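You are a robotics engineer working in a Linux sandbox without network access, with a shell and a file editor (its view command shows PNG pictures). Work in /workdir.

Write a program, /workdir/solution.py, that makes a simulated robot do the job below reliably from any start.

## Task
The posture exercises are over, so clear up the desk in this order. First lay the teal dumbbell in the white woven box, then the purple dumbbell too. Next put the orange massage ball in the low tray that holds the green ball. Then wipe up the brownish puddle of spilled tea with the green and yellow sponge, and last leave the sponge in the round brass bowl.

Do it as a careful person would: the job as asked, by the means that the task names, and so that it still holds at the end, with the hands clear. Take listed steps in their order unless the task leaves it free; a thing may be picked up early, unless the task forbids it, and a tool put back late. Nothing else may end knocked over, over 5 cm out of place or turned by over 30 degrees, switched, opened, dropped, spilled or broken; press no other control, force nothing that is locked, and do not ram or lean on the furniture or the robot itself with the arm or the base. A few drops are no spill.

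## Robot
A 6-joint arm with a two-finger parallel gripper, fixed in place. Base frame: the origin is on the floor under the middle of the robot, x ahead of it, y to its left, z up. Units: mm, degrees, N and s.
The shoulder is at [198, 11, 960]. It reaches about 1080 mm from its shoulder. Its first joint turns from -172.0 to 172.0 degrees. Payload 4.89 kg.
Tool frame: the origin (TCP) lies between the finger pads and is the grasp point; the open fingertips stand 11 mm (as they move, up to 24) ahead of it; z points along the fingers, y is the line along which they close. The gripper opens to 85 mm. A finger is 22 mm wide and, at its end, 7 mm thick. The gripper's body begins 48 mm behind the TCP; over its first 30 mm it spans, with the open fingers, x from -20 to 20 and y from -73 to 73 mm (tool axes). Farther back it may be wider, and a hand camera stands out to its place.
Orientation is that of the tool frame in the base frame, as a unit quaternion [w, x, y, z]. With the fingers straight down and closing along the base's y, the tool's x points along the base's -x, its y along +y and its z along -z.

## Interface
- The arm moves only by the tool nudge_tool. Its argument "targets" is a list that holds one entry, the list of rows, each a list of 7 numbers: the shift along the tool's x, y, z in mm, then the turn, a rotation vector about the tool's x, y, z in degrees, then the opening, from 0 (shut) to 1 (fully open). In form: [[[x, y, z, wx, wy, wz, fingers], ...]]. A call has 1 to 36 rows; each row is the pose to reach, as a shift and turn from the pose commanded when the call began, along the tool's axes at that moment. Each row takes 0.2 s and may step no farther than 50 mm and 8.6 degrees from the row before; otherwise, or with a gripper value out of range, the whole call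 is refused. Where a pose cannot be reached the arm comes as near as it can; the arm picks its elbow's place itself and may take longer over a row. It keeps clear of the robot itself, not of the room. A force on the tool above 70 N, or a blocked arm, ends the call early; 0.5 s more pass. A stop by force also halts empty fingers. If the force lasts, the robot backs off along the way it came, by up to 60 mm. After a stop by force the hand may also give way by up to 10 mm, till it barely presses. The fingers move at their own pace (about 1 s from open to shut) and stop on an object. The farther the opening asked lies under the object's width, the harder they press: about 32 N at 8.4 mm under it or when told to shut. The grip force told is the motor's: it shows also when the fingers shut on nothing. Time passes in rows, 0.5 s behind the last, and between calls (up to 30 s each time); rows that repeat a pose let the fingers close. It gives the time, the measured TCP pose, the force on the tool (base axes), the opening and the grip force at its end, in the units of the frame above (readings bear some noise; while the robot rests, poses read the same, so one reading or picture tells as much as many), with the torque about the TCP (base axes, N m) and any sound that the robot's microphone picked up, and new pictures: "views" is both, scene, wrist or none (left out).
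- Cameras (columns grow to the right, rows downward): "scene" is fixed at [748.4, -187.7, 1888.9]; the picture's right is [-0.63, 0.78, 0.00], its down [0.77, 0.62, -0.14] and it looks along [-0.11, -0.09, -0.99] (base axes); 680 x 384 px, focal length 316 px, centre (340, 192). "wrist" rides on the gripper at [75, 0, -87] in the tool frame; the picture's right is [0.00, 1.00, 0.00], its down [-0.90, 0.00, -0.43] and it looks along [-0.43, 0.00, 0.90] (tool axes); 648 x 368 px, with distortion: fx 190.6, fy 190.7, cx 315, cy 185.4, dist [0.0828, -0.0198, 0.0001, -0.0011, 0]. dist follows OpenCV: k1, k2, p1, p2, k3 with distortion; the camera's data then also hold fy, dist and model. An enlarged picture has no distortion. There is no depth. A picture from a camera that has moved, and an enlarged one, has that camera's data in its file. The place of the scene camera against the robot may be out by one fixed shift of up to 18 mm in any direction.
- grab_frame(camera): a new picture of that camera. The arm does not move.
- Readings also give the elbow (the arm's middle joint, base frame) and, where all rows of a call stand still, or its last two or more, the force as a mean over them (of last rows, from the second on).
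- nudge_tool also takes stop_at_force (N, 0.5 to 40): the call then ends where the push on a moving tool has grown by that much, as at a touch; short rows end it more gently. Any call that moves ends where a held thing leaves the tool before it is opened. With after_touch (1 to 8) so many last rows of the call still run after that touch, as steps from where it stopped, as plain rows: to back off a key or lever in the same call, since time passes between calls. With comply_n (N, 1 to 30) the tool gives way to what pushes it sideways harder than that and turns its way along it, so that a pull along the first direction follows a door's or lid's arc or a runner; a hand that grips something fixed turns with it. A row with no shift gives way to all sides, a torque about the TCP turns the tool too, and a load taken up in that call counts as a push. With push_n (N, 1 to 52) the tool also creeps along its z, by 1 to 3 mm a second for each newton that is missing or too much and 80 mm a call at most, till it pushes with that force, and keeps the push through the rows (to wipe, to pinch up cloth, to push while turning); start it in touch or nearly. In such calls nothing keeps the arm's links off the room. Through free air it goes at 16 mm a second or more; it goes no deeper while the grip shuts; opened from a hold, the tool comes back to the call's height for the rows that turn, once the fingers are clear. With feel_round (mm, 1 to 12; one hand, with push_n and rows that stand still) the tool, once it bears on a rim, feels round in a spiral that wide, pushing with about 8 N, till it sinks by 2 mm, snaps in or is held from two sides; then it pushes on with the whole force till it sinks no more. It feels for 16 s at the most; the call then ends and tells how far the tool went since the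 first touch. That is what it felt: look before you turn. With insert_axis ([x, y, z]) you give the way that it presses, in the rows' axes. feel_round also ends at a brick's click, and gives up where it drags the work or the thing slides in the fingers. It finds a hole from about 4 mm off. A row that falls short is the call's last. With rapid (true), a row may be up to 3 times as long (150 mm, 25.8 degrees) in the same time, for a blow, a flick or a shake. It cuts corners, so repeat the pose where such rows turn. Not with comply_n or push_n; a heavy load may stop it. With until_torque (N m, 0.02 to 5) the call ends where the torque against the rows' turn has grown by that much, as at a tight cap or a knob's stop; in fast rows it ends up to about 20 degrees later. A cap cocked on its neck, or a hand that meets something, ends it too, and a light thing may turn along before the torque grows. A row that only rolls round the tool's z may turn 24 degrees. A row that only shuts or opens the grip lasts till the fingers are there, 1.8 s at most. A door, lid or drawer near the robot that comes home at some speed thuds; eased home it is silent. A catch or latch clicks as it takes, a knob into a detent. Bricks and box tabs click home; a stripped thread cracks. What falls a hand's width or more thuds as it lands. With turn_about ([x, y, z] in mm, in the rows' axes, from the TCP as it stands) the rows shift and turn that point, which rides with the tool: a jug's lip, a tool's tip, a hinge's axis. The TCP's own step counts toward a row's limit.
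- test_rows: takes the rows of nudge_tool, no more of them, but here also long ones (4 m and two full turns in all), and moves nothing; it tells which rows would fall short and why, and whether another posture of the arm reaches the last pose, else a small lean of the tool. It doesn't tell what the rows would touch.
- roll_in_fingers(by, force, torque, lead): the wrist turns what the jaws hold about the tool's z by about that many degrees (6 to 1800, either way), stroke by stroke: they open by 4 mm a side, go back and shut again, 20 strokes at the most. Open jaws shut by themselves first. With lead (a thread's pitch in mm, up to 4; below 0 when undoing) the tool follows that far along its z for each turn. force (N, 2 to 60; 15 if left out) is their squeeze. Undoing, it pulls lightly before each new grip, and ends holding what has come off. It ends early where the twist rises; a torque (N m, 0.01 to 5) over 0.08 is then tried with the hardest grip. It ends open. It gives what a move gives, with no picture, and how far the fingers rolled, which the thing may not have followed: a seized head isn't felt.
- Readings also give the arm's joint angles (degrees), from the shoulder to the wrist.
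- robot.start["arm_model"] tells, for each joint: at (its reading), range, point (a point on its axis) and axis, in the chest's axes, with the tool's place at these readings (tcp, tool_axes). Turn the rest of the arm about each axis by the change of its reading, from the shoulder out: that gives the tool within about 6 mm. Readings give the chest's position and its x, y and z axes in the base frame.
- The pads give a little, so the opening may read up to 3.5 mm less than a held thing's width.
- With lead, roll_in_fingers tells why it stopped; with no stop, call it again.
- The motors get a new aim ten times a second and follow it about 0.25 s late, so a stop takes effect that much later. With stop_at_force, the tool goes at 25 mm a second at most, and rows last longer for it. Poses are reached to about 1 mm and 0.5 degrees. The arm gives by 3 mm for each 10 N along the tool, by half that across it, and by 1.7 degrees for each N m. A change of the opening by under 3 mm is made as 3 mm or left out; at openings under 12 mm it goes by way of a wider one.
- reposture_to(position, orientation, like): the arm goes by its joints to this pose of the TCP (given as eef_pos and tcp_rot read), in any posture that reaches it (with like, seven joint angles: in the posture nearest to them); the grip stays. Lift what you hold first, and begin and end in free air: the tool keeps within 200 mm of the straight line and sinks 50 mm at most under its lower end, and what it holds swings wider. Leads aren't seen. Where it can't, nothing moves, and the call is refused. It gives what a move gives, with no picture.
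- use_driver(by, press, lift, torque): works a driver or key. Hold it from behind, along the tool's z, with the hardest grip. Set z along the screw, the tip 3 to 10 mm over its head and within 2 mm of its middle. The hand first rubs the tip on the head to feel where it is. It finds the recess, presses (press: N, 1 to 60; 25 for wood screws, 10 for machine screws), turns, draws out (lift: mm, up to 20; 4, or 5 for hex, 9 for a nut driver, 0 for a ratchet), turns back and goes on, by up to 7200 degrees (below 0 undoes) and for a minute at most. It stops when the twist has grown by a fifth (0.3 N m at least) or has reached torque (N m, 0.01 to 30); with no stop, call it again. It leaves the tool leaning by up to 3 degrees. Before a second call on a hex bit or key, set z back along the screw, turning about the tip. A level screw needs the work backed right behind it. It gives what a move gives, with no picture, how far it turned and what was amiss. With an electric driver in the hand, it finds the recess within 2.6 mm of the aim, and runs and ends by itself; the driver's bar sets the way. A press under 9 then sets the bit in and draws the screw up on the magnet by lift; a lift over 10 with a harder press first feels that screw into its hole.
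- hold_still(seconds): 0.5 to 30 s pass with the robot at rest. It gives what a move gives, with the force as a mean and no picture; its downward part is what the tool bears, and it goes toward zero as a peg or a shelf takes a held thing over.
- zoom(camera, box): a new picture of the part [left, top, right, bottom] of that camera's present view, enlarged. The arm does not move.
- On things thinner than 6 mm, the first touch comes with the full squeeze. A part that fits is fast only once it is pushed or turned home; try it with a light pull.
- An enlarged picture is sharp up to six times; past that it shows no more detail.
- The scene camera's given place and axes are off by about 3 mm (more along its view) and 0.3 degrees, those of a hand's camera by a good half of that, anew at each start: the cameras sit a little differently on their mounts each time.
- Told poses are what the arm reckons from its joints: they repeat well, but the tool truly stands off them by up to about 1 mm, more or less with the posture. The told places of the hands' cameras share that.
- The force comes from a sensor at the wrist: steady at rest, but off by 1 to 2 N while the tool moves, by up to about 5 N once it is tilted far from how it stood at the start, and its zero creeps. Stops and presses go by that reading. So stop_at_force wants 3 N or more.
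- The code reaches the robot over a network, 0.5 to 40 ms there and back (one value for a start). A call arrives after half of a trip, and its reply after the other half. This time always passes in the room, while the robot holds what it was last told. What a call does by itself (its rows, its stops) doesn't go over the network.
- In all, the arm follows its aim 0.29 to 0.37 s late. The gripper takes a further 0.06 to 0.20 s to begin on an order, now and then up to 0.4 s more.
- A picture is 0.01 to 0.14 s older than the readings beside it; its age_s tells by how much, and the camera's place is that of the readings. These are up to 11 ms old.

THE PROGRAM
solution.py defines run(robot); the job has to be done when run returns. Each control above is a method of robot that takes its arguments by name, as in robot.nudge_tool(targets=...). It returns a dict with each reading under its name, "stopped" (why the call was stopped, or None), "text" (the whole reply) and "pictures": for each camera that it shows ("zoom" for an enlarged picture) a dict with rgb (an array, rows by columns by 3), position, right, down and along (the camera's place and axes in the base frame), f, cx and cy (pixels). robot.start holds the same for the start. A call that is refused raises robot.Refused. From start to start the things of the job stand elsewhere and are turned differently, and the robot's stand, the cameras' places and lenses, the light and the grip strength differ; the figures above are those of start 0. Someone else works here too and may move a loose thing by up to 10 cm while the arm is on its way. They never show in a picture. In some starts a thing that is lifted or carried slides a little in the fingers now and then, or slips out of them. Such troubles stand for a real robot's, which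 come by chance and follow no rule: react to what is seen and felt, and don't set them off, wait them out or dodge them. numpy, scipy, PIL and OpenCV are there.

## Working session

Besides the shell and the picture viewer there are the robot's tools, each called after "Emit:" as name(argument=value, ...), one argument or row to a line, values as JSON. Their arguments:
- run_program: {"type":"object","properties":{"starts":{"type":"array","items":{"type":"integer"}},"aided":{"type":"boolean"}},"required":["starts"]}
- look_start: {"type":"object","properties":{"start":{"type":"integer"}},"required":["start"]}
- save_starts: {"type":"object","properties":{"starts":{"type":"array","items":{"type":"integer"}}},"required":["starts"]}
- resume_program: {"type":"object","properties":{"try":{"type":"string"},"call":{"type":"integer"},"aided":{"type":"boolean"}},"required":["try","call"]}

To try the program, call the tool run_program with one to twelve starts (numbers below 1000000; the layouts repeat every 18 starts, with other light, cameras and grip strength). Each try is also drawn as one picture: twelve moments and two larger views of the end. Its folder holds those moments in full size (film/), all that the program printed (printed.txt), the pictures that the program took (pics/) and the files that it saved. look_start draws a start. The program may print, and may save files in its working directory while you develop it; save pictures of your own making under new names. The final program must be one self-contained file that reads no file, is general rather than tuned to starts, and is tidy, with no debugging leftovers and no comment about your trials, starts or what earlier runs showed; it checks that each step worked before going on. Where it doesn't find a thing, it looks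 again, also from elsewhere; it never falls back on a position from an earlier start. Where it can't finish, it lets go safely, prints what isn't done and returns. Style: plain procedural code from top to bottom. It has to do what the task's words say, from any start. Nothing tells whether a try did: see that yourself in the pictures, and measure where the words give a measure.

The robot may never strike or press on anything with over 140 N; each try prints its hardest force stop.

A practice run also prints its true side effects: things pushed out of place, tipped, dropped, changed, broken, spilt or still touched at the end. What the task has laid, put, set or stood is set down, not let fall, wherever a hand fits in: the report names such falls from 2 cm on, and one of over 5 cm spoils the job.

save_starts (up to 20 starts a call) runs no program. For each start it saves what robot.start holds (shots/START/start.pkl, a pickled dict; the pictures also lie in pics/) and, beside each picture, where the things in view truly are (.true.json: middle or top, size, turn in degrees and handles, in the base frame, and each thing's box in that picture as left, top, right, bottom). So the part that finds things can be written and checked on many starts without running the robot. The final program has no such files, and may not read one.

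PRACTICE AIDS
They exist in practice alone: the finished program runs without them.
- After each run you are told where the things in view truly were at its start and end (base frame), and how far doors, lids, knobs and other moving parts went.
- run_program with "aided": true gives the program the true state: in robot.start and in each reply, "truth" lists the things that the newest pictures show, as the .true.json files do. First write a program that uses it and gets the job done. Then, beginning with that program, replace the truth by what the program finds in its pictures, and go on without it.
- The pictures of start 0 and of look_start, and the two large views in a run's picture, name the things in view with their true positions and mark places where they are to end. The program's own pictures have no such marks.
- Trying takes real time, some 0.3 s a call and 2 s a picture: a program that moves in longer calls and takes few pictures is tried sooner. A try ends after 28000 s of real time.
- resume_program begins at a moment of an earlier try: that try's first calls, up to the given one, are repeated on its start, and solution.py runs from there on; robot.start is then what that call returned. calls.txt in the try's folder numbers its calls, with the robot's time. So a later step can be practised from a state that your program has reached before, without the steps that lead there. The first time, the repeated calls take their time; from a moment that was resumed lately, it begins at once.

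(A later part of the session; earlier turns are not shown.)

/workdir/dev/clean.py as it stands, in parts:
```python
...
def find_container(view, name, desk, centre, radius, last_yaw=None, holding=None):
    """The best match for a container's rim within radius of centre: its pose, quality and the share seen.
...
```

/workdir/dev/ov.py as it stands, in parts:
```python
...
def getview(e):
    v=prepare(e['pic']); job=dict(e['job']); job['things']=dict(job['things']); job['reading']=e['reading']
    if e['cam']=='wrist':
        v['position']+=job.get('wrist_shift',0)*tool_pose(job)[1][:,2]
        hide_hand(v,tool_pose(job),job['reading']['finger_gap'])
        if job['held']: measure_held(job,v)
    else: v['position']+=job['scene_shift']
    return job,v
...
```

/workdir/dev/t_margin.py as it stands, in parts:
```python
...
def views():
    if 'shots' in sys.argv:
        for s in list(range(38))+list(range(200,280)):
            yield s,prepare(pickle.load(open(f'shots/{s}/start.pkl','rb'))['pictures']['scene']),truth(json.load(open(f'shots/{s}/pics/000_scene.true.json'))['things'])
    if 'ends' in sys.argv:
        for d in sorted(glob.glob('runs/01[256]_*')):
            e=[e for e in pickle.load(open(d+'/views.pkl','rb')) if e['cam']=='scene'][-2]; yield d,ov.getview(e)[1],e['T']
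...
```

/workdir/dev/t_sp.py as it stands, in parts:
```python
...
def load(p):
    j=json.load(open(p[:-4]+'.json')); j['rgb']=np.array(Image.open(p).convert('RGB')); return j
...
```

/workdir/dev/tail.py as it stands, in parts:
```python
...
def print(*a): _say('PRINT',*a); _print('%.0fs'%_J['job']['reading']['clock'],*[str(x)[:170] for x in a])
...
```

Emit:
run_program(
  starts=[222,268,209,213,246,227],
  aided=true,
)

```text
start 222: the program ran to its end; ended at 293 s after 158 calls; force stops 0; side effects: none; picture: runs/026_start222/film.png
truly, at the start (base frame, mm): dumbbell middle [610.0, -200.0, 748.0], turned 0.0 degrees; woven box middle [620.0, -550.0, 782.0], turned -90.0 degrees; dumbbell middle [610.0, -320.0, 741.0], turned 0.0 degrees; massage ball middle [649.0, -116.0, 746.0], turned 96.0 degrees; ball tray top [839.0, -144.0, 721.0], turned 89.0 degrees; sponge middle [555.0, -13.0, 731.0]; medium metal bowl middle [809.0, 164.0, 748.0], turned 16.0 degrees
truly, at the end (base frame, mm): dumbbell middle [620.0, -500.0, 756.0], turned 0.0 degrees; woven box middle [620.0, -550.0, 782.0], turned -90.0 degrees; dumbbell middle [628.0, -588.0, 749.0], turned 1.0 degrees; massage ball middle [838.0, -179.0, 752.0], turned 110.0 degrees; ball tray top [839.0, -144.0, 721.0], turned 89.0 degrees; sponge middle [811.0, 162.0, 746.0]; medium metal bowl middle [809.0, 164.0, 748.0], turned 16.0 degrees; resistance tube grip middle [948.0, -54.0, 728.0], turned -90.0 degrees; massage ball middle [840.0, -104.0, 752.0], turned 89.0 degrees; yoga block middle [1195.0, 125.0, 827.0], turned -4.0 degrees; yoga block middle [1200.0, 130.0, 752.0], turned 0.0 degrees; ball tray middle [839.0, -144.0, 730.0], turned 89.0 degrees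; resistance tube grip middle [1128.0, -54.0, 728.0], turned -90.0 degrees; foam roller middle [1240.0, -40.0, 865.0], turned -90.0 degrees
truly, parts that move: timer dial turns from 0 (shut) to 270 (open) degrees: 0 at the start, 0 to 0 on the way, 0 at the end; start key slides from 0 (shut) to 2 (open) mm: -0 at the start, -0 to -0 on the way, -0 at the end
293s Done.

start 268: the program ran to its end; ended at 315 s after 160 calls; force stops 0; side effects: none; picture: runs/026_start268/film.png
truly, at the start (base frame, mm): dumbbell middle [620.0, -165.0, 748.0], turned -177.0 degrees; woven box middle [620.0, -550.0, 782.0], turned -90.0 degrees; dumbbell middle [596.0, -313.0, 741.0], turned -145.0 degrees; massage ball middle [673.0, -24.0, 746.0], turned 92.0 degrees; ball tray top [828.0, -152.0, 721.0], turned 104.0 degrees; sponge middle [531.0, -21.0, 731.0]; medium metal bowl middle [844.0, 133.0, 748.0], turned -13.0 degrees
truly, at the end (base frame, mm): dumbbell middle [619.0, -601.0, 756.0], turned -180.0 degrees; woven box middle [620.0, -550.0, 782.0], turned -90.0 degrees; dumbbell middle [614.0, -499.0, 749.0], turned -165.0 degrees; massage ball middle [834.0, -185.0, 752.0], turned 172.0 degrees; ball tray top [828.0, -152.0, 721.0], turned 104.0 degrees; sponge middle [846.0, 131.0, 746.0]; medium metal bowl middle [844.0, 133.0, 748.0], turned -13.0 degrees; resistance tube grip middle [948.0, -54.0, 728.0], turned -90.0 degrees; yoga block middle [1195.0, 125.0, 827.0], turned -4.0 degrees; massage ball middle [818.0, -113.0, 752.0], turned 104.0 degrees; yoga block middle [1200.0, 130.0, 752.0], turned 0.0 degrees; resistance tube grip middle [1128.0, -54.0, 728.0], turned -90.0 degrees; ball tray middle [828.0, -152.0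, 730.0], turned 104.0 degrees; foam roller middle [1240.0, -40.0, 865.0], turned -90.0 degrees; resistance tube middle [1038.0, -193.0, 721.0]
truly, parts that move: timer dial turns from 0 (shut) to 270 (open) degrees: 0 at the start, 0 to 0 on the way, 0 at the end; start key slides from 0 (shut) to 2 (open) mm: -0 at the start, -0 to -0 on the way, -0 at the end
315s Done.

start 209: the program ran to its end; ended at 334 s after 184 calls; force stops 0; side effects: none; picture: runs/026_start209/film.png
truly, at the start (base frame, mm): dumbbell middle [660.0, -200.0, 748.0], turned 0.0 degrees; woven box middle [670.0, -550.0, 782.0], turned -90.0 degrees; dumbbell middle [631.0, -317.0, 741.0], turned -25.0 degrees; massage ball middle [750.0, -70.0, 746.0], turned -90.0 degrees; ball tray top [882.0, -54.0, 721.0], turned -111.0 degrees; sponge middle [650.0, -40.0, 731.0]; medium metal bowl middle [841.0, 169.0, 748.0], turned 10.0 degrees
truly, at the end (base frame, mm): dumbbell middle [672.0, -601.0, 756.0], turned 0.0 degrees; woven box middle [670.0, -550.0, 782.0], turned -90.0 degrees; dumbbell middle [662.0, -519.0, 749.0], turned 0.0 degrees; massage ball middle [892.0, -19.0, 752.0], turned -40.0 degrees; ball tray top [882.0, -54.0, 721.0], turned -112.0 degrees; sponge middle [842.0, 170.0, 746.0]; medium metal bowl middle [841.0, 169.0, 748.0], turned 10.0 degrees; ball tray middle [882.0, -54.0, 730.0], turned -112.0 degrees; resistance tube grip middle [998.0, -54.0, 728.0], turned -90.0 degrees; massage ball middle [867.0, -91.0, 752.0], turned -112.0 degrees; yoga block middle [1245.0, 125.0, 827.0], turned -4.0 degrees; yoga block middle [1250.0, 130.0, 752.0], turned 0.0 degrees; resistance tube grip middle [1178.0, -54.0, 728.0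], turned -90.0 degrees; foam roller middle [1290.0, -40.0, 865.0], turned -90.0 degrees
truly, parts that move: timer dial turns from 0 (shut) to 270 (open) degrees: 0 at the start, 0 to 0 on the way, 0 at the end; start key slides from 0 (shut) to 2 (open) mm: -0 at the start, -0 to -0 on the way, -0 at the end
334s Done.

start 213: the program ran to its end; ended at 941 s after 428 calls; force stops 0; side effects: sponge was laid on the spill, not wiped over it; picture: runs/026_start213/film.png
truly, at the start (base frame, mm): dumbbell middle [660.0, -150.0, 748.0], turned 0.0 degrees; woven box middle [670.0, -500.0, 782.0], turned -90.0 degrees; dumbbell middle [694.0, -252.0, 741.0], turned -169.0 degrees; massage ball middle [721.0, 19.0, 746.0], turned -89.0 degrees; ball tray top [870.0, -71.0, 721.0], turned 0.0 degrees; sponge middle [620.0, -30.0, 731.0]; medium metal bowl middle [985.0, 222.0, 748.0], turned 94.0 degrees
truly, at the end (base frame, mm): dumbbell middle [670.0, -448.0, 756.0], turned -1.0 degrees; woven box middle [670.0, -500.0, 782.0], turned -90.0 degrees; dumbbell middle [677.0, -542.0, 749.0], turned -180.0 degrees; massage ball middle [833.0, -71.0, 752.0], turned -21.0 degrees; ball tray top [870.0, -71.0, 721.0], turned 0.0 degrees; sponge middle [620.0, -30.0, 731.0]; medium metal bowl middle [985.0, 222.0, 748.0], turned 94.0 degrees; massage ball middle [910.0, -71.0, 752.0], turned 0.0 degrees; ball tray middle [870.0, -71.0, 730.0], turned 0.0 degrees; resistance tube grip middle [998.0, -4.0, 728.0], turned -90.0 degrees; timer dial middle [874.0, -266.0, 759.0], turned to 0.0 degrees (shut 0.0, open 270.0); resistance tube middle [1088.0, -143.0, 721.0]; stretch timer middle [870.0, -300.0, 733.0], turned -90.0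 degrees; resistance tube grip middle [1178.0, -4.0, 728.0], turned -90.0 degrees; start key middle [857.0, -345.0, 751.0], slid to -0.0 (shut 0.0, open 2.0); hourglass middle [985.0, -405.0, 777.0], turned -90.0 degrees
truly, parts that move: timer dial turns from 0 (shut) to 270 (open) degrees: 0 at the start, 0 to 0 on the way, 0 at the end; start key slides from 0 (shut) to 2 (open) mm: -0 at the start, -0 to -0 on the way, -0 at the end; left pedal turns from 0 (shut) to 360 (open) degrees: -0 at the start, -0 to -0 on the way, -0 at the end
173s wipe up the tea: the bowl is nowhere to be seen
224s wipe up the tea: the bowl is nowhere to be seen
279s wipe up the tea: the bowl is nowhere to be seen
331s wipe up the tea: the bowl is nowhere to be seen
370s leave the sponge in the bowl: the bowl is nowhere to be seen
421s leave the sponge in the bowl: the bowl is nowhere to be seen
472s leave the sponge in the bowl: the bowl is nowhere to be seen
524s leave the sponge in the bowl: the bowl is nowhere to be seen
575s wipe up the tea: the bowl is nowhere to be seen
627s wipe up the tea: the bowl is nowhere to be seen
678s wipe up the tea: the bowl is nowhere to be seen
730s wipe up the tea: the bowl is nowhere to be seen
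768s leave the sponge in the bowl: the bowl is nowhere to be seen
820s leave the sponge in the bowl: the bowl is nowhere to be seen
872s leave the sponge in the bowl: the bowl is nowhere to be seen
923s leave the sponge in the bowl: the bowl is nowhere to be seen
941s Not done: wipe up the tea; leave the sponge in the bowl

start 246: the program ran to its end; ended at 1085 s after 496 calls; force stops 0; side effects: sponge was laid on the spill, not wiped over it; picture: runs/026_start246/film.png
truly, at the start (base frame, mm): dumbbell middle [702.0, -228.0, 748.0], turned -172.0 degrees; woven box middle [720.0, -550.0, 782.0], turned -90.0 degrees; dumbbell middle [710.0, -320.0, 741.0], turned 0.0 degrees; massage ball middle [833.0, -87.0, 746.0], turned 111.0 degrees; ball tray top [960.0, -120.0, 721.0], turned -90.0 degrees; sponge middle [638.0, -63.0, 731.0]; medium metal bowl middle [1063.0, 160.0, 748.0], turned -172.0 degrees
truly, at the end (base frame, mm): dumbbell middle [720.0, -600.0, 756.0], turned 180.0 degrees; woven box middle [720.0, -550.0, 782.0], turned -90.0 degrees; dumbbell middle [709.0, -519.0, 749.0], turned 0.0 degrees; massage ball middle [958.0, -83.0, 752.0], turned -130.0 degrees; ball tray top [960.0, -120.0, 721.0], turned -90.0 degrees; sponge middle [638.0, -63.0, 731.0]; medium metal bowl middle [1063.0, 160.0, 748.0], turned -172.0 degrees; massage ball middle [960.0, -160.0, 752.0], turned -90.0 degrees; timer dial middle [925.0, -315.0, 759.0], turned to 0.0 degrees (shut 0.0, open 270.0); ball tray middle [960.0, -120.0, 730.0], turned -90.0 degrees; stretch timer middle [920.0, -350.0, 733.0], turned -90.0 degrees; resistance tube grip middle [1048.0, -54.0, 728.0], turned -90.0 degrees; start key middle [907.0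, -395.0, 751.0], slid to -0.0 (shut 0.0, open 2.0); resistance tube middle [1138.0, -193.0, 721.0]; hourglass middle [1035.0, -455.0, 777.0], turned -90.0 degrees; tumbler middle [1150.0, -410.0, 761.0], turned -90.0 degrees
truly, parts that move: timer dial turns from 0 (shut) to 270 (open) degrees: 0 at the start, 0 to 0 on the way, 0 at the end; start key slides from 0 (shut) to 2 (open) mm: -0 at the start, -0 to -0 on the way, -0 at the end
199s wipe up the tea: the bowl is nowhere to be seen
258s wipe up the tea: the bowl is nowhere to be seen
317s wipe up the tea: the bowl is nowhere to be seen
377s wipe up the tea: the bowl is nowhere to be seen
425s leave the sponge in the bowl: the bowl is nowhere to be seen
484s leave the sponge in the bowl: the bowl is nowhere to be seen
543s leave the sponge in the bowl: the bowl is nowhere to be seen
603s leave the sponge in the bowl: the bowl is nowhere to be seen
662s wipe up the tea: the bowl is nowhere to be seen
722s wipe up the tea: the bowl is nowhere to be seen
782s wipe up the tea: the bowl is nowhere to be seen
841s wipe up the tea: the bowl is nowhere to be seen
889s leave the sponge in the bowl: the bowl is nowhere to be seen
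948s leave the sponge in the bowl: the bowl is nowhere to be seen
1008s leave the sponge in the bowl: the bowl is nowhere to be seen
1067s leave the sponge in the bowl: the bowl is nowhere to be seen
1085s Not done: wipe up the tea; leave the sponge in the bowl

start 227: the program ran to its end; ended at 1277 s after 625 calls; force stops 0; side effects: none; picture: runs/026_start227/film.png
truly, at the start (base frame, mm): dumbbell middle [660.0, -200.0, 748.0], turned 0.0 degrees; woven box middle [670.0, -550.0, 782.0], turned -90.0 degrees; dumbbell middle [631.0, -317.0, 741.0], turned -25.0 degrees; massage ball middle [750.0, -70.0, 746.0], turned -90.0 degrees; ball tray top [882.0, -54.0, 721.0], turned -111.0 degrees; sponge middle [650.0, -40.0, 731.0]; medium metal bowl middle [841.0, 169.0, 748.0], turned 10.0 degrees
truly, at the end (base frame, mm): dumbbell middle [660.0, -200.0, 748.0], turned 0.0 degrees; woven box middle [670.0, -550.0, 782.0], turned -90.0 degrees; dumbbell middle [631.0, -317.0, 741.0], turned -25.0 degrees; massage ball middle [896.0, -18.0, 752.0], turned -19.0 degrees; ball tray top [882.0, -54.0, 721.0], turned -112.0 degrees; sponge middle [842.0, 164.0, 746.0]; medium metal bowl middle [841.0, 169.0, 748.0], turned 10.0 degrees; ball tray middle [882.0, -54.0, 730.0], turned -112.0 degrees; resistance tube grip middle [998.0, -54.0, 728.0], turned -90.0 degrees; massage ball middle [867.0, -91.0, 752.0], turned -112.0 degrees; yoga block middle [1245.0, 125.0, 827.0], turned -4.0 degrees; yoga block middle [1250.0, 130.0, 752.0], turned 0.0 degrees; resistance tube grip middle [1178.0, -54.0, 728.0], turned -90.0 degrees; foam roller middle [1290.0, -40.0, 865.0], turned -90.0 degrees
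truly, parts that move: timer dial turns from 0 (shut) to 270 (open) degrees: 0 at the start, 0 to 0 on the way, 0 at the end; start key slides from 0 (shut) to 2 (open) mm: -0 at the start, -0 to -0 on the way, -0 at the end
62s lay the teal dumbbell in the box: the box is nowhere to be seen
126s lay the teal dumbbell in the box: the box is nowhere to be seen
185s lay the teal dumbbell in the box: the box is nowhere to be seen
249s lay the teal dumbbell in the box: the box is nowhere to be seen
309s lay the purple dumbbell in the box: the box is nowhere to be seen
367s lay the purple dumbbell in the box: the box is nowhere to be seen
431s lay the purple dumbbell in the box: the box is nowhere to be seen
495s lay the purple dumbbell in the box: the box is nowhere to be seen
761s lay the teal dumbbell in the box: the box is nowhere to be seen
837s lay the teal dumbbell in the box: the box is nowhere to be seen
912s lay the teal dumbbell in the box: the box is nowhere to be seen
985s lay the teal dumbbell in the box: the box is nowhere to be seen
1044s lay the purple dumbbell in the box: the box is nowhere to be seen
1112s lay the purple dumbbell in the box: the box is nowhere to be seen
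1186s lay the purple dumbbell in the box: the box is nowhere to be seen
1260s lay the purple dumbbell in the box: the box is nowhere to be seen
1277s Not done: lay the teal dumbbell in the box; lay the purple dumbbell in the box
```

```bash
cd /workdir && for s in 213 246; do echo "--- $s"; grep -E 'cont bowl|PRINT' runs/026_start$s/log.txt | head -14; done; echo --- 227; grep -E 'cont box|PRINT' runs/026_start227/log.txt | head -14; for s in 222 268 209; do echo "--- $s"; grep -E 'cont (box|bowl|tray)|PRINT' runs/026_start$s/log.txt | head -60; done; cat dev/ov.py
```

```text
--- 213
141.7 #74  cont bowl q 0.64 s 0.30 [ 487.5 -320.3  715. ] err [-497.5 -542.3]
145.5 #76  cont bowl q 0.42 s 0.62 [981.3 220.5 715. ] err [-3.7 -1.5]
151.8 #78  cont bowl q 0.37 s 1.00 [ 447.8 -772.3  715. ] err [-537.2 -994.3]
155.8 #80  cont bowl q 0.44 s 0.16 [ 497.1 -313.3  715. ] err [-487.9 -535.3]
159.6 #82  cont bowl q 0.50 s 0.66 [1137.6  162.8  715. ] err [152.6 -59.2]
166.1 #84  cont bowl q 0.34 s 0.00 [1190.6  141.4  715. ] err [205.6 -80.6]
172.9 #86  cont bowl q 0.41 s 0.84 [ 462.2 -703.6  715. ] err [-522.8 -925.6]
172.9 PRINT wipe up the tea: the bowl is nowhere to be seen
193.3 #97  cont bowl q 0.63 s 0.28 [ 487.8 -319.5  715. ] err [-497.2 -541.5]
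197.1 #99  cont bowl q 0.43 s 0.61 [981.9 220.9 715. ] err [-3.1 -1.1]
203.5 #101  cont bowl q 0.39 s 0.88 [ 255.5 -643.2  715. ] err [-729.5 -865.2]
207.4 #103  cont bowl q 0.47 s 0.16 [ 496.9 -313.5  715. ] err [-488.1 -535.5]
211.2 #105  cont bowl q 0.49 s 0.67 [1135.   158.9  715. ] err [150.  -63.1]
217.8 #107  cont bowl q 0.34 s 0.00 [1187.7  141.4  715. ] err [202.7 -80.6]
--- 246
161.1 #80  cont bowl q 0.46 s 0.60 [ 528.7 -387.9  715. ] err [-534.3 -547.9]
164.3 #82  cont bowl q 0.40 s 0.54 [ 503.5 -367.7  715. ] err [-559.5 -527.7]
170.1 #84  cont bowl q 0.38 s 0.92 [1063.2  159.1  715. ] err [ 0.2 -0.9]
176.5 #86  cont bowl q 0.40 s 0.81 [ 461.9 -786.3  715. ] err [-601.1 -946.3]
180.4 #88  cont bowl q 0.55 s 0.48 [ 533.9 -381.7  715. ] err [-529.1 -541.7]
183.6 #90  cont bowl q 0.39 s 0.55 [ 504.5 -363.8  715. ] err [-558.5 -523.8]
189.4 #92  cont bowl q 0.32 s 0.96 [1065.8  158.2  715. ] err [ 2.8 -1.8]
195.8 #94  cont bowl q 0.47 s 0.62 [ 307.9 -611.5  715. ] err [-755.1 -771.5]
199.1 #96  cont bowl q 0.30 s 0.88 [ 308.  -638.9  715. ] err [-755.  -798.9]
199.1 PRINT wipe up the tea: the bowl is nowhere to be seen
220.5 #107  cont bowl q 0.46 s 0.58 [ 529.7 -387.   715. ] err [-533.3 -547. ]
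223.7 #109  cont bowl q 0.40 s 0.51 [ 504.5 -350.2  715. ] err [-558.5 -510.2]
229.5 #111  cont bowl q 0.37 s 0.92 [1061.6  160.1  715. ] err [-1.4  0.1]
235.8 #113  cont bowl q 0.39 s 0.89 [ 250.3 -657.   715. ] err [-812.7 -817. ]
--- 227
  9.9 #7  cont box q 0.41 s 0.73 [ 893.9 -558.8  715.4] err [223.9  -8.8] 0.0 tilt 0
 13.7 #9  cont box q 0.47 s 0.50 [725.1 403.9 715.4] err [ 55.1 953.9] -1.7 tilt 0
 16.7 #11  cont box q -0.15 s 0.54 [713.1 471.3 715.4] err [  43.1 1021.3] -89.9 tilt 0
 25.8 #14  cont box q 0.61 s 0.44 [ 713.9 -292.4  715.4] err [ 43.9 257.6] 90.0 tilt 0
 29.2 #16  cont box q 0.36 s 0.63 [ 733.8 -287.5  715.4] err [ 63.8 262.5] 90.0 tilt 0
 31.5 #18  cont box q 0.54 s 0.44 [ 893.5 -533.4  715.4] err [223.5  16.6] -0.0 tilt 0
 39.9 #22  cont box q 0.20 s 0.41 [ 944.1 -593.2  715.4] err [274.1 -43.2] -12.0 tilt 0
 49.4 #26  cont box q 0.63 s 0.37 [700.9 336.5 715.4] err [ 30.9 886.5] -3.1 tilt 0
 52.6 #28  cont box q 0.04 s 0.43 [618.1 339.9 715.4] err [-51.9 889.9] 14.9 tilt 0
 61.8 #31  cont box q 0.65 s 0.29 [ 711.3 -295.3  715.4] err [ 41.3 254.7] 87.6 tilt 0
 61.8 PRINT lay the teal dumbbell in the box: the box is nowhere to be seen
 73.9 #38  cont box q 0.41 s 0.73 [ 893.7 -558.5  715.4] err [223.7  -8.5] -0.1 tilt 0
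 77.8 #40  cont box q 0.49 s 0.50 [725.1 406.6 715.4] err [ 55.1 956.6] -1.8 tilt 0
 80.9 #42  cont box q -0.17 s 0.54 [710.9 474.  715.4] err [  40.9 1024. ] -90.0 tilt 0
--- 222
  9.8 #7  cont box q 0.49 s 0.71 [ 618.9 -471.   715. ] err [-1.1 79. ] 0.0 tilt 0
 13.6 #9  cont box q 0.84 s 0.80 [ 618.9 -546.   715. ] err [-1.1  4. ] -0.0 tilt 0
 35.8 #21  cont box q 0.94 s 0.54 [ 620.5 -548.5  715. ] err [0.5 1.5] 0.0 tilt 0
 53.9 #29  cont box q 0.90 s 0.78 [ 620.5 -548.5  715. ] err [0.5 1.5] 0.0 tilt 0
 74.1 #41  cont box q 0.76 s 0.39 [ 619.1 -547.4  715. ] err [-0.9  2.6] 0.7 tilt 0
 91.8 #49  cont box q 0.85 s 0.81 [ 619.2 -547.4  715. ] err [-0.8  2.6] -0.0 tilt 0
 98.2 #53  cont tray q 0.84 s 0.99 [ 837.6 -141.6  715. ] err [-1.4  2.4] 0.0 tilt 0
116.3 #64  cont tray q 0.91 s 0.76 [ 837.5 -141.8  715. ] err [-1.5  2.2] 0.5 tilt 0
124.9 #68  cont tray q 0.63 s 0.62 [ 837.7 -139.4  715. ] err [-1.3  4.6] -0.8 tilt 0
131.3 #72  cont tray q 0.92 s 1.00 [ 837.6 -142.1  715. ] err [-1.4  1.9] 0.1 tilt 0
134.2 #74  cont bowl q 0.63 s 0.48 [803.5 165.8 715. ] err [-5.5  1.8]
138.4 #76  cont bowl q 0.73 s 0.80 [808.9 164.5 715. ] err [-0.1  0.5]
156.3 #87  cont bowl q 0.50 s 0.57 [806.4 164.  715. ] err [-2.6  0. ]
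202.1 #111  cont bowl q 0.35 s 0.12 [805.8 161.7 715. ] err [-3.2 -2.3]
254.1 #139  cont bowl q 0.54 s 1.00 [807.4 163.8 715. ] err [-1.6 -0.2]
256.8 #141  cont bowl q 0.76 s 0.66 [808.2 163.9 715. ] err [-0.8 -0.1]
266.4 #145  cont bowl q 0.83 s 0.56 [807.6 164.2 715. ] err [-1.4  0.2]
272.9 #149  cont bowl q 0.72 s 1.00 [808.2 164.1 715. ] err [-0.8  0.1]
284.1 #154  cont box q 0.84 s 0.68 [ 618. -546.  715.] err [-2.  4.] 0.0 tilt 0
289.1 #156  cont tray q 0.95 s 1.00 [ 837.5 -142.4  715. ] err [-1.5  1.6] -0.1 tilt 0
292.7 #158  cont bowl q 0.77 s 0.92 [807.7 163.7 715. ] err [-1.3 -0.3]
292.7 PRINT Done.
--- 268
 10.1 #7  cont box q 0.45 s 0.71 [ 620.8 -548.4  715. ] err [0.8 1.6] 0.0 tilt 0
 15.1 #9  cont box q 0.63 s 0.72 [ 623.3 -548.4  715. ] err [3.3 1.6] -0.0 tilt 0
 41.6 #22  cont box q 0.90 s 0.54 [ 620.9 -550.9  715. ] err [ 0.9 -0.9] 0.0 tilt 0
 60.2 #30  cont box q 0.83 s 0.78 [ 621.3 -550.9  715. ] err [ 1.3 -0.9] 0.0 tilt 0
 80.6 #42  cont box q 0.78 s 0.57 [ 623.2 -548.4  715. ] err [3.2 1.6] 0.0 tilt 0
 98.4 #50  cont box q 0.77 s 0.78 [ 623.  -549.6  715. ] err [3.  0.4] -0.1 tilt 0
107.3 #54  cont tray q 0.84 s 0.88 [ 827.4 -149.9  715. ] err [-0.6  2.1] -0.1 tilt 0
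127.3 #65  cont tray q 0.94 s 0.63 [ 827.3 -149.6  715. ] err [-0.7  2.4] -0.5 tilt 0
135.9 #69  cont tray q 0.62 s 0.51 [ 826.8 -151.7  715. ] err [-1.2  0.3] -0.2 tilt 0
142.3 #73  cont tray q 0.85 s 0.93 [ 826.7 -150.4  715. ] err [-1.3  1.6] -0.2 tilt 0
147.2 #75  cont bowl q 0.62 s 0.67 [839.  137.3 715. ] err [-5.   4.3]
151.0 #77  cont bowl q 0.73 s 0.95 [844.2 136.4 715. ] err [0.2 3.4]
169.8 #88  cont bowl q 0.50 s 0.02 [744.  102.4 715. ] err [-100.   -30.6]
222.3 #115  cont bowl q 0.54 s 1.00 [846.  134.3 715. ] err [2.  1.3]
277.5 #141  cont bowl q 0.56 s 1.00 [845.6 134.2 715. ] err [1.6 1.2]
280.4 #143  cont bowl q 0.73 s 0.66 [844.1 134.6 715. ] err [0.1 1.6]
289.4 #147  cont bowl q 0.87 s 0.56 [843.4 135.1 715. ] err [-0.6  2.1]
295.8 #151  cont bowl q 0.68 s 1.00 [843.9 134.9 715. ] err [-0.1  1.9]
307.0 #156  cont box q 0.89 s 0.67 [ 620.9 -548.4  715. ] err [0.9 1.6] 0.0 tilt 0
311.9 #158  cont tray q 0.96 s 0.91 [ 827.3 -150.5  715. ] err [-0.7  1.5] -0.0 tilt 0
315.3 #160  cont bowl q 0.77 s 0.94 [843.4 134.7 715. ] err [-0.6  1.7]
315.3 PRINT Done.
--- 209
 10.2 #7  cont box q 0.43 s 0.74 [ 703.2 -514.3  715. ] err [33.2 35.7] 90.0 tilt 0
 14.2 #9  cont box q 0.43 s 0.55 [727.5 398.3 715. ] err [ 57.5 948.3] -1.0 tilt 0
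 20.6 #11  cont box q 0.57 s 0.92 [ 670.3 -547.6  715. ] err [0.3 2.4] -0.0 tilt 0
 25.5 #13  cont box q 0.58 s 0.81 [ 672.8 -550.1  715. ] err [ 2.8 -0.1] -0.0 tilt 0
 48.7 #25  cont box q 0.87 s 0.54 [ 670.2 -550.1  715. ] err [ 0.2 -0.1] -0.0 tilt 0
 66.9 #33  cont box q 0.79 s 0.78 [ 670.2 -550.1  715. ] err [ 0.2 -0.1] -0.0 tilt 0
 86.7 #45  cont box q 0.75 s 0.45 [ 670.1 -548.   715. ] err [0.1 2. ] 0.1 tilt 0
104.2 #53  cont box q 0.71 s 0.80 [ 670.1 -548.   715. ] err [0.1 2. ] 0.0 tilt 0
115.6 #59  cont tray q 0.91 s 0.66 [884.1 -51.5 715. ] err [2.1 2.5] 0.2 tilt 0
141.0 #80  cont tray q 0.89 s 0.78 [881.5 -50.7 715. ] err [-0.5  3.3] -0.8 tilt 0
149.7 #84  cont tray q 0.67 s 0.63 [881.5 -52.8 715. ] err [-0.5  1.2] 1.7 tilt 0
155.9 #88  cont tray q 0.91 s 1.00 [881.4 -50.8 715. ] err [-0.6  3.2] 0.5 tilt 0
159.7 #90  cont bowl q 0.58 s 0.41 [ 489.1 -369.4  715. ] err [-351.9 -538.4]
163.1 #92  cont bowl q 0.39 s 0.55 [ 457.3 -351.   715. ] err [-383.7 -520. ]
168.8 #94  cont bowl q 0.63 s 1.00 [841.  171.4 715. ] err [0.  2.4]
172.5 #96  cont bowl q 0.67 s 1.00 [843.6 170.3 715. ] err [2.6 1.3]
191.7 #107  cont bowl q 0.35 s 0.32 [842.5 167.5 715. ] err [ 1.5 -1.5]
191.7 #107  cont tray q 0.76 s 1.00 [886.5 -55.5 715. ] err [ 4.5 -1.5] 0.5 tilt 0
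244.2 #136  cont bowl q 0.47 s 0.91 [844.5 171.9 715. ] err [3.5 2.9]
244.2 #136  cont tray q 0.25 s 0.00 [886.5 -55.5 715. ] err [ 4.5 -1.5] 0.5 tilt 0
295.7 #165  cont bowl q 0.41 s 0.77 [844.8 169.  715. ] err [3.8 0. ]
295.7 #165  cont tray q 0.77 s 0.48 [885.3 -55.3 715. ] err [ 3.3 -1.3] 0.3 tilt 0
298.6 #167  cont bowl q 0.79 s 0.66 [843.8 169.2 715. ] err [2.8 0.2]
308.1 #171  cont bowl q 0.85 s 0.56 [843.5 170.3 715. ] err [2.5 1.3]
314.2 #175  cont bowl q 0.61 s 1.00 [843.1 169.7 715. ] err [2.1 0.7]
325.3 #180  cont box q 0.76 s 0.65 [ 672.7 -547.6  715. ] err [2.7 2.4] -0.0 tilt 0
331.2 #182  cont tray q 0.95 s 1.00 [882.6 -50.9 715. ] err [0.6 3.1] 0.5 tilt 0
334.2 #184  cont bowl q 0.73 s 0.87 [841.2 172.4 715. ] err [0.2 3.4]
334.2 PRINT Done.
import sys,pickle
exec(open('dev/clean.py').read())
def getview(e):
    v=prepare(e['pic']); job=dict(e['job']); job['things']=dict(job['things']); job['reading']=e['reading']
    if e['cam']=='wrist':
        v['position']+=job.get('wrist_shift',0)*tool_pose(job)[1][:,2]
        hide_hand(v,tool_pose(job),job['reading']['finger_gap'])
        if job['held']: measure_held(job,v)
    else: v['position']+=job['scene_shift']
    return job,v
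def draw(e,refit=True):
    job,v=getview(e)
    im=np.clip(v['rgb'][:,:,::-1]*210,0,255).astype('u1').copy()
    cs,_=cv2.findContours(v['seen'].astype('u1'),cv2.RETR_LIST,cv2.CHAIN_APPROX_NONE); cv2.drawContours(im,cs,-1,(0,255,255),1)
    def rim(n,pose,col):
        L=rounded_rectangle(CONTAINERS[n]['half'],CONTAINERS[n]['corner'],8); P=pose[0]+np.c_[L,np.full(len(L),CONTAINERS[n]['rim']-.3*CONTAINERS[n]['wall'])]@pose[1].T
        for u in project(v,P): cv2.circle(im,tuple(np.clip(u,-9,999).round().astype(int)),1,col,-1)
    for n in CONTAINERS:
        if n in e['T']: rim(n,(np.append(e['T'][n][0][:2],715),turn('z',e['T'][n][1])),(0,200,0))
        if refit and n in job['things'] and np.linalg.norm(job['things'][n][0][:2]-v['position'][:2])<220 and e['cam']=='wrist':
            g=job['things'].get('green ball') if n=='tray' else None
            f=find_container(v,n,715,job['things'][n][0],125,heading(job['things'][n][1]))
            if f: rim(n,f['pose'],(0,0,255))
    if job['held'] and e['cam']=='wrist':
        for o in outlines(v,convex_parts(job['held']),held_pose(job)): cv2.polylines(im,[np.clip(o,-999,1999).astype('i4')],True,(255,0,0),1)
    if e['cam']=='wrist' and refit:
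        follow_others(job,v)
        for n in LOOSE:
            if n in job['things'] and np.linalg.norm(job['things'][n][0][:2]-v['position'][:2])<250:
                for o in outlines(v,convex_parts(n),job['things'][n]): cv2.polylines(im,[np.clip(o,-999,1999).astype('i4')],True,(0,0,255),1)
    cv2.putText(im,'#%d'%e['call'],(5,20),0,.6,(0,0,255),2); return cv2.resize(im,(648,368))
if __name__=='__main__':
    ims=[]
    for a in sys.argv[1:]:
        run_,calls=a.split(':'); import glob; r_,s_=run_.split('.')
        V=pickle.load(open(glob.glob(f'runs/{int(r_):03d}_start{s_}/views.pkl')[0],'rb'))
        ims+=[draw(next(e for e in V if e['call']==int(c))) for c in calls.split(',')]
    while len(ims)%2: ims.append(0*ims[0])
    cv2.imwrite('dev/t.png',np.vstack([np.hstack(ims[i:i+2]) for i in range(0,len(ims),2)]))
```

```bash
cd /workdir && python3 dev/ov.py 26.213:76,82 26.246:84,92 26.227:7,14,18,31
```

```text
(no output)
```

View /workdir/dev/t.png

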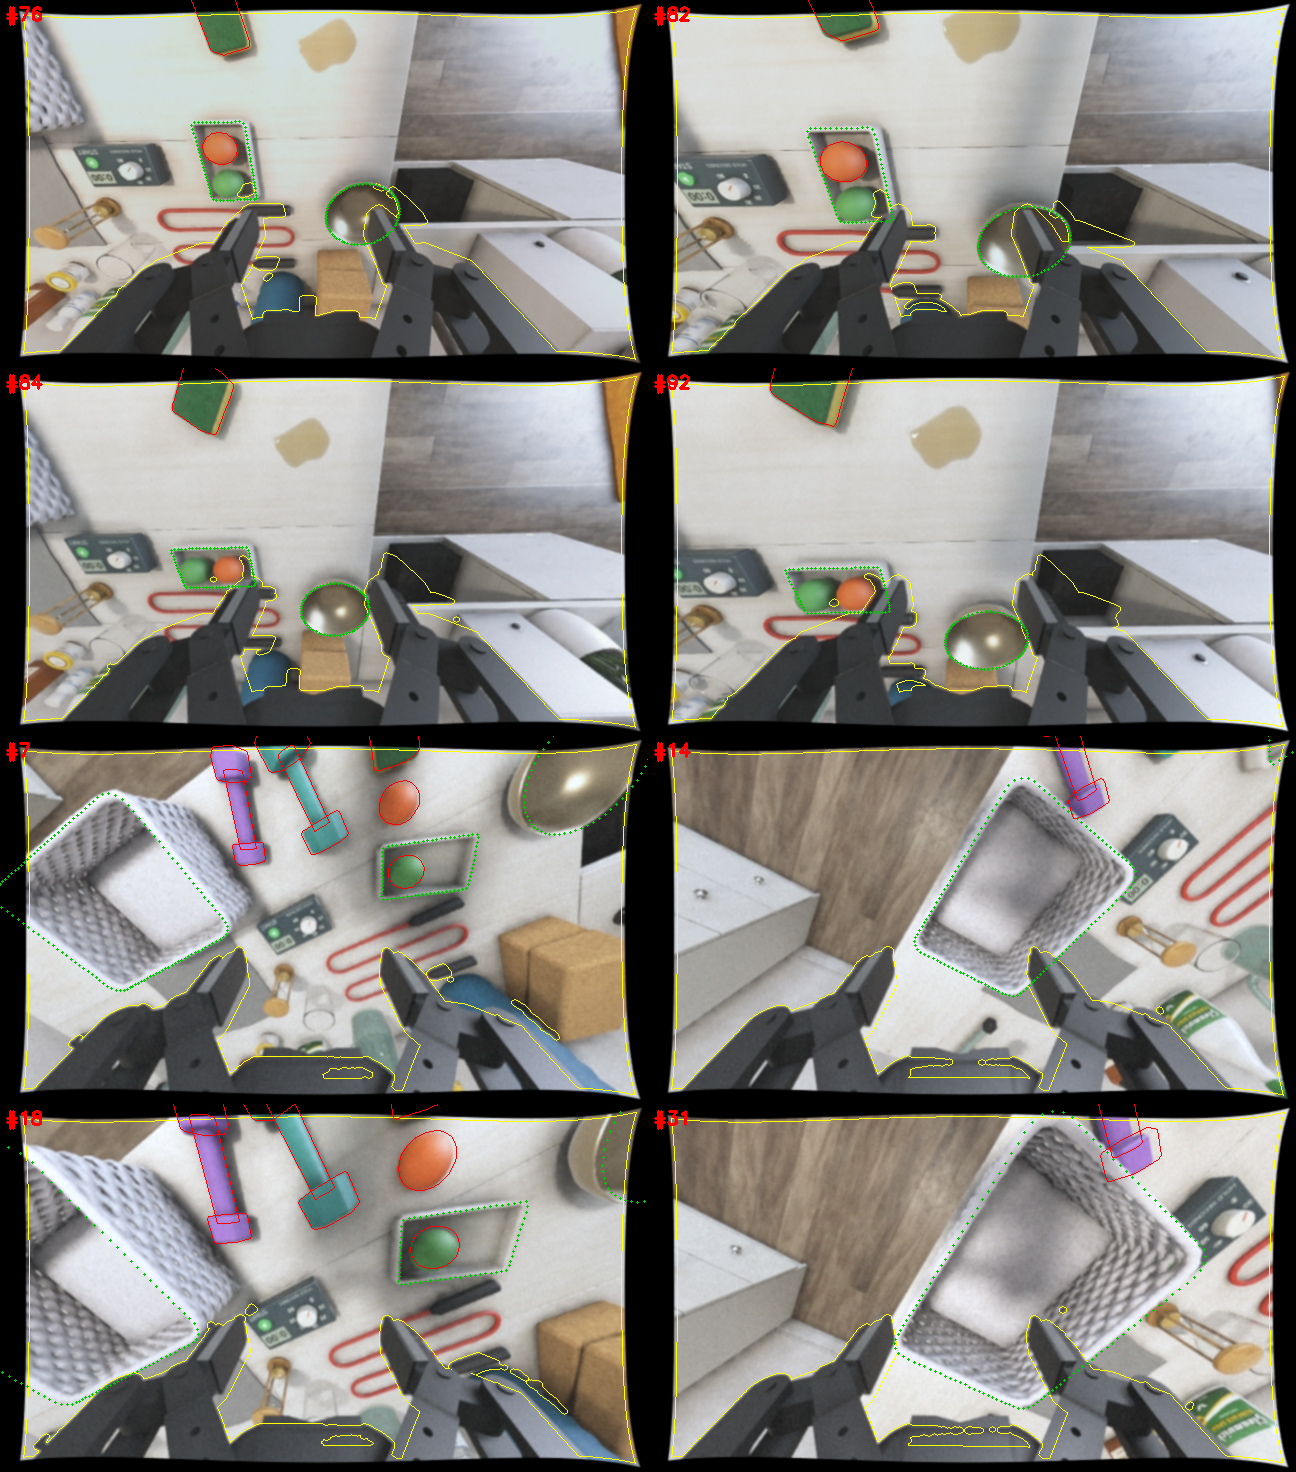

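```bash
cd /workdir && cat > dev/t_hand2.py <<'E'
import sys,pickle,glob
sys.path.insert(0,'dev'); import ov; from ov import *
np.set_printoptions(precision=0,suppress=True)
n=sys.argv[1]
re0=ov.rim_evidence
for d,calls in [(227,(7,9,11,14,16,18,22,26,28,31)),(209,(7,9,11,13)),(222,(7,9)),(268,(7,9))] if n=='box' else [(213,(74,76,78,80,82,84,86)),(246,(80,82,84,86,88,90,92,94,96)),(209,(90,92,94,96)),(222,(74,76))]:
    V=pickle.load(open(f'runs/026_start{d}/views.pkl','rb'))
    for c in calls:
        e=next(e for e in V if e['call']==c); job,v=getview(e); out=[]
        for fs in (True,False):
            ov.rim_evidence=lambda a,b,c_,d_,e_:re0(a,b,c_,d_,fs)
            f=ov.find_container(v,n,715,v['position'],400)
            out.append('q %.2f s %.2f err %4.0f'%(f['quality'],f['share'],np.linalg.norm(f['pose'][0][:2]-e['T'][n][0][:2])))
        print(d,c,v['position'],' | '.join(out))
E
(python3 dev/t_hand2.py box > dev/o1.txt 2>&1 & python3 dev/t_hand2.py bowl > dev/o2.txt 2>&1; wait); cat dev/o1.txt dev/o2.txt
```

```text
227 7 [ 716. -214. 1125.] q 0.41 s 0.73 err  224 | q 0.47 s 0.75 err   46
227 9 [ 740.  119. 1126.] q 0.47 s 0.50 err  956 | q 0.55 s 0.60 err  898
227 11 [ 764.  427. 1141.] q 0.50 s 0.28 err 1323 | q 0.57 s 0.81 err 1022
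227 14 [ 536. -495. 1123.] q 0.61 s 0.44 err  262 | q 0.61 s 0.92 err    6
227 16 [ 754. -311. 1140.] q 0.69 s 0.23 err  228 | q 0.45 s 0.91 err    7
227 18 [ 716. -214. 1035.] q 0.55 s 0.44 err  224 | q 0.59 s 0.52 err   11
227 22 [ 829. -489. 1140.] q 0.61 s 0.23 err  507 | q 0.48 s 0.92 err    6
227 26 [ 740.  119. 1035.] q 0.64 s 0.37 err  887 | q 0.64 s 0.37 err  887
227 28 [ 740.  357. 1140.] q 0.43 s 0.14 err  520 | q 0.57 s 0.91 err  992
227 31 [ 540. -497. 1034.] q 0.65 s 0.29 err  258 | q 0.46 s 0.85 err    8
209 7 [ 716. -214. 1132.] q 0.43 s 0.74 err   49 | q 0.58 s 0.87 err    6
209 9 [ 741.  120. 1135.] q 0.43 s 0.55 err  950 | q 0.51 s 0.64 err  905
209 11 [ 539. -498. 1134.] q 0.57 s 0.92 err    2 | q 0.82 s 0.92 err    3
209 13 [ 705. -577. 1148.] q 0.59 s 0.81 err    2 | q 0.79 s 0.81 err    2
222 7 [ 716. -214. 1135.] q 0.49 s 0.71 err   79 | q 0.74 s 0.71 err    4
222 9 [ 652. -499. 1150.] q 0.83 s 0.80 err    4 | q 0.85 s 0.80 err    3
268 7 [ 716. -213. 1134.] q 0.45 s 0.71 err    2 | q 0.73 s 0.70 err    2
268 9 [ 651. -579. 1151.] q 0.62 s 0.72 err    4 | q 0.88 s 0.72 err    4
213 74 [ 715. -212. 1131.] q 0.64 s 0.30 err  736 | q 0.68 s 0.30 err  736
213 76 [ 738.  120. 1133.] q 0.42 s 0.62 err    4 | q 0.42 s 0.62 err    4
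213 78 [ 540. -497. 1131.] q 0.37 s 1.00 err 1130 | q 0.49 s 1.00 err 1129
213 80 [ 717. -214. 1041.] q 0.44 s 0.16 err  724 | q 0.44 s 0.16 err  724
213 82 [ 739.  121. 1040.] q 0.50 s 0.66 err  164 | q 0.52 s 0.66 err  164
213 84 [ 989.  146. 1077.] q 0.64 s 0.73 err    2 | q 0.64 s 0.73 err    2
213 86 [ 538. -495. 1043.] q 0.41 s 0.84 err 1063 | q 0.49 s 0.83 err 1063
246 80 [ 716. -212. 1131.] q 0.46 s 0.60 err  765 | q 0.59 s 0.60 err  765
246 82 [ 564. -418. 1076.] q 0.48 s 0.63 err 1050 | q 0.53 s 0.93 err 1015
246 84 [ 739.  121. 1129.] q 0.38 s 0.92 err    1 | q 0.43 s 0.92 err    1
246 86 [ 540. -497. 1131.] q 0.40 s 0.81 err 1121 | q 0.52 s 0.88 err 1159
246 88 [ 717. -213. 1040.] q 0.55 s 0.48 err  757 | q 0.62 s 0.48 err  756
246 90 [ 569. -410. 1075.] q 0.47 s 0.62 err 1041 | q 0.52 s 0.94 err 1007
246 92 [ 739.  121. 1041.] q 0.32 s 0.96 err    3 | q 0.39 s 0.96 err    4
246 94 [ 539. -497. 1041.] q 0.47 s 0.62 err 1079 | q 0.51 s 0.88 err 1047
246 96 [ 325. -652. 1076.] q 0.40 s 0.64 err 1452 | q 0.54 s 0.77 err 1353
209 90 [ 717. -213. 1134.] q 0.58 s 0.41 err  643 | q 0.66 s 0.41 err  644
209 92 [ 523. -398. 1081.] q 0.50 s 0.68 err  935 | q 0.56 s 0.83 err  929
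209 94 [ 743.  119. 1133.] q 0.63 s 1.00 err    2 | q 0.64 s 1.00 err    2
209 96 [ 885.  181. 1079.] q 0.67 s 1.00 err    3 | q 0.68 s 1.00 err    3
222 74 [ 716. -212. 1136.] q 0.63 s 0.48 err    6 | q 0.64 s 0.48 err    6
222 76 [ 847.  176. 1080.] q 0.72 s 0.79 err    0 | q 0.75 s 0.79 err    0
```

```bash
cd /workdir && head -12 runs/026_start227/log.txt; grep -E 'wrist|calib' runs/026_start227/log.txt | head; for d in runs/026_* runs/016_* runs/021_* runs/015_*; do echo $d $(grep -E 'calib' $d/log.txt | cut -c7-) $(grep -E '^ *[0-9.]+ wrist' $d/log.txt | awk '{print $3}'); done; python3 - <<'E'
import pickle
V=pickle.load(open('/workdir/runs/026_start227/views.pkl','rb'))
for e in V[:8]: print(e['call'],e['cam'],e['pic']['position'],e['job']['wrist_shift'],e['job']['desk'],e['pic']['f'],e['reading']['eef_pos'])
V=pickle.load(open('/workdir/runs/026_start209/views.pkl','rb'))
for e in V[:8]: print(e['call'],e['cam'],e['pic']['position'],e['job']['wrist_shift'],e['job']['desk'],e['pic']['f'],e['reading']['eef_pos'])
E
```

```text
  3.4 #2  loose teal dumbbell q 0.78 s 0.97 [ 660.1 -198.7  747.5] err [ 0.1  1.3 -0.5] 0.4 tilt 0 
  3.4 #2  loose purple dumbbell q 0.80 s 0.96 [ 630.5 -312.6  741. ] err [-0.5  4.4  0. ] 0.6 tilt 0 
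  3.4 #2  loose orange ball q 0.76 s 1.10 [750.2 -69.7 746.5] err [0.2 0.3 0.5] 
  3.4 #2  loose green ball q 0.80 s 1.10 [864.6 -88.4 746.5]  
  3.4 #2  loose sponge q 0.88 s 1.06 [650.2 -39.6 731. ] err [0.2 0.4 0. ] -1.1 tilt 0 
  3.4 == look over the desk None
  8.1 calib [-0.5 -0.2  0.4] 715.3563714072818 wrist 8.0
  8.1 == measure the cameras None
  9.9 #7  cont box q 0.41 s 0.73 [ 893.9 -558.8  715.4] err [223.9  -8.8] 0.0 tilt 0
 13.7 #9  cont box q 0.47 s 0.50 [725.1 403.9 715.4] err [ 55.1 953.9] -1.7 tilt 0
 16.7 #11  cont box q -0.15 s 0.54 [713.1 471.3 715.4] err [  43.1 1021.3] -89.9 tilt 0
 25.8 #14  cont box q 0.61 s 0.44 [ 713.9 -292.4  715.4] err [ 43.9 257.6] 90.0 tilt 0
  8.1 calib [-0.5 -0.2  0.4] 715.3563714072818 wrist 8.0
510.7 wrist 8.0
551.3 wrist 8.0
runs/026_start209 calib [8.5 3.4 0. ] 715.0 wrist -1.0 -1.7 -1.7 -1.7 -1.7
runs/026_start213 calib [6.1 5.7 0. ] 715.0 wrist -1.1 -0.5 0.2 0.2
runs/026_start222 calib [-3.9 3.5 0. ] 715.0 wrist -2.6 -2.9 -3.1 -3.1 -3.1
runs/026_start227 calib [-0.5 -0.2 0.4] 715.3563714072818 wrist 8.0 8.0 8.0
runs/026_start246 calib [-1.7 4.1 0. ] 715.0 wrist 1.6 1.4 2.0 2.0
runs/026_start268 calib [-7.2 -6.5 0. ] 715.0 wrist -2.4 -1.7 -1.8 -1.8 -1.8
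runs/016_start42 calib [-1.7 -9.9 0. ] 715.0 wrist -0.2 -1.0 -1.5 -1.5 -1.5
runs/016_start43 calib [-4.3 -6.6 0. ] 715.0 wrist 3.2 1.4 4.6 4.6 4.6
runs/016_start44 calib [-6.4 -2.4 0. ] 715.0 wrist 0.1 -1.7 -0.4 -0.4 -0.4
runs/016_start45 calib [-5.8 10.1 0. ] 715.0 wrist 1.8 2.0 1.7 1.7 1.7
runs/016_start46 calib [-4. 2.6 0. ] 715.0 wrist 0.4 -1.4 -1.7 -1.7 -1.7
runs/016_start47 calib [-7.2 0.9 0. ] 715.0 wrist 3.4 -3.5 -2.9 -2.9 -2.9
runs/016_start48 calib [-2.4 -4.9 0. ] 715.0 wrist -3.0 -3.7 -2.3 -2.3 -2.3
runs/016_start49 calib [ 8. -4.7 0. ] 715.0 wrist -3.5 -2.4 -2.5 -2.5 -2.5
runs/016_start50 calib [-4.9 -1.4 0. ] 715.0 wrist 3.4 2.4 2.4 2.4 2.4
runs/016_start51 calib [-5.9 3.4 0. ] 715.0 wrist 1.0 0.4 0.6 0.6 0.6
runs/016_start52 calib [ 0. -1. 0.] 715.0 wrist -2.2 -3.0 -3.4 -3.4 -3.4
runs/016_start53 calib [-7.2 -1.9 0. ] 715.0 wrist -1.7 -1.0 -0.6 -0.6 -0.6
runs/021_start10 calib [ 3.4 -3.4 0. ] 715.0 wrist -1.5 -1.4 -1.8 -1.8 -1.8
runs/021_start1014 calib [12.8 4.2 0. ] 715.0 wrist 1.0 0.4 0.3 0.3 0.3
runs/021_start12 calib [ 4.6 -2.2 0. ] 715.0 wrist -1.8 -0.7 -0.6 -0.6 -0.6
runs/021_start17 calib [-8. 0.9 0. ] 715.0 wrist -0.8 0.2 0.2 0.2 0.2
runs/015_start30 calib [-2.2 1.1 0. ] 715.0 wrist -5.8 -3.8 -4.1 -4.1 -4.1
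runs/015_start31 calib [4.9 4.4 0. ] 715.0 wrist 0.1 -0.5 -0.3 -0.3 -0.3
runs/015_start32 calib [ 3.9 -1.8 0. ] 715.0 wrist 1.4 2.4 1.9 1.9 1.9
runs/015_start33 calib [-5.1 6.5 0. ] 715.0 wrist 4.2 4.6 4.6 4.6 4.6
runs/015_start34 calib [6.9 4.2 0. ] 715.0 wrist -2.0 -0.7 -2.3 -2.3 -2.3
runs/015_start35 calib [-11.9 0.2 0. ] 715.0 wrist -4.1 -1.4 -1.4 -1.0 -1.0 -1.0
runs/015_start36 calib [-0.9 -8. 0. ] 715.0 wrist 2.0 -0.4 2.0 2.0 2.0
runs/015_start37 calib [-10.6 3.1 0. ] 715.0 wrist -0.7 -0.8 -1.0 -0.8 -0.8 -0.8
runs/015_start38 calib [-0.2 -4.3 0. ] 715.0 wrist 2.3 3.1 2.3 2.3 2.3
runs/015_start39 calib [1.2 4.5 0. ] 715.0 wrist -1.9 -2.4 -1.9 -1.9 -1.9
runs/015_start40 calib [1.9 2.4 0. ] 715.0 wrist 1.8 -0.6 -0.1 -0.1 -0.1
runs/015_start41 calib [9.6 5. 0. ] 715.0 wrist -0.6 -0.1 1.0 0.8 0.8 0.8
2 scene [ 921.  -339.8 1858.6] 0.0 715.0 405.5 [329.8, -300.0, 1049.9]
3 scene [ 921.  -339.8 1858.6] 0.0 715.0 1128.3 [329.8, -300.0, 1049.9]
5 wrist [ 718.  -155.6 1081.5] 0.0 715.0 190.6 [785.9, -187.2, 994.1]
7 wrist [ 716.5 -213.8 1132.5] 8.0 715.3563714072818 190.6 [781.9, -249.7, 1045.3]
9 wrist [ 740.   118.9 1133.9] 8.0 715.3563714072818 190.6 [814.9, 117.8, 1046.6]
11 wrist [ 764.2  426.7 1149. ] 8.0 715.3563714072818 190.6 [809.1, 367.1, 1061.4]
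14 wrist [ 536.4 -495.  1131.1] 8.0 715.3563714072818 190.6 [575.7, -557.8, 1043.4]
16 wrist [ 754.4 -310.9 1148.2] 8.0 715.3563714072818 190.6 [816.5, -352.8, 1060.8]
2 scene [ 664.5  145.5 1827.7] 0.0 715.0 309.4 [330.5, -300.0, 1050.5]
3 scene [ 664.5  145.5 1827.7] 0.0 715.0 1100.1 [330.5, -300.0, 1050.5]
5 wrist [ 710.7 -156.1 1082.1] 0.0 715.0 190.6 [778.0, -187.7, 994.5]
7 wrist [ 716.1 -214.3 1131.1] -1.0457602592783815 715.0 190.6 [781.2, -250.8, 1043.8]
9 wrist [ 741.2  120.5 1134. ] -1.0457602592783815 715.0 190.6 [815.8, 118.9, 1046.8]
11 wrist [ 539.3 -497.6 1132.8] -1.0457602592783815 715.0 190.6 [579.6, -560.3, 1045.4]
13 wrist [ 704.9 -577.  1147.4] -1.0457602592783815 715.0 190.6 [635.4, -608.2, 1060.5]
15 wrist [ 699.9 -193.9  981.4] -1.0457602592783815 715.0 190.6 [640.4, -194.3, 882.5]
```

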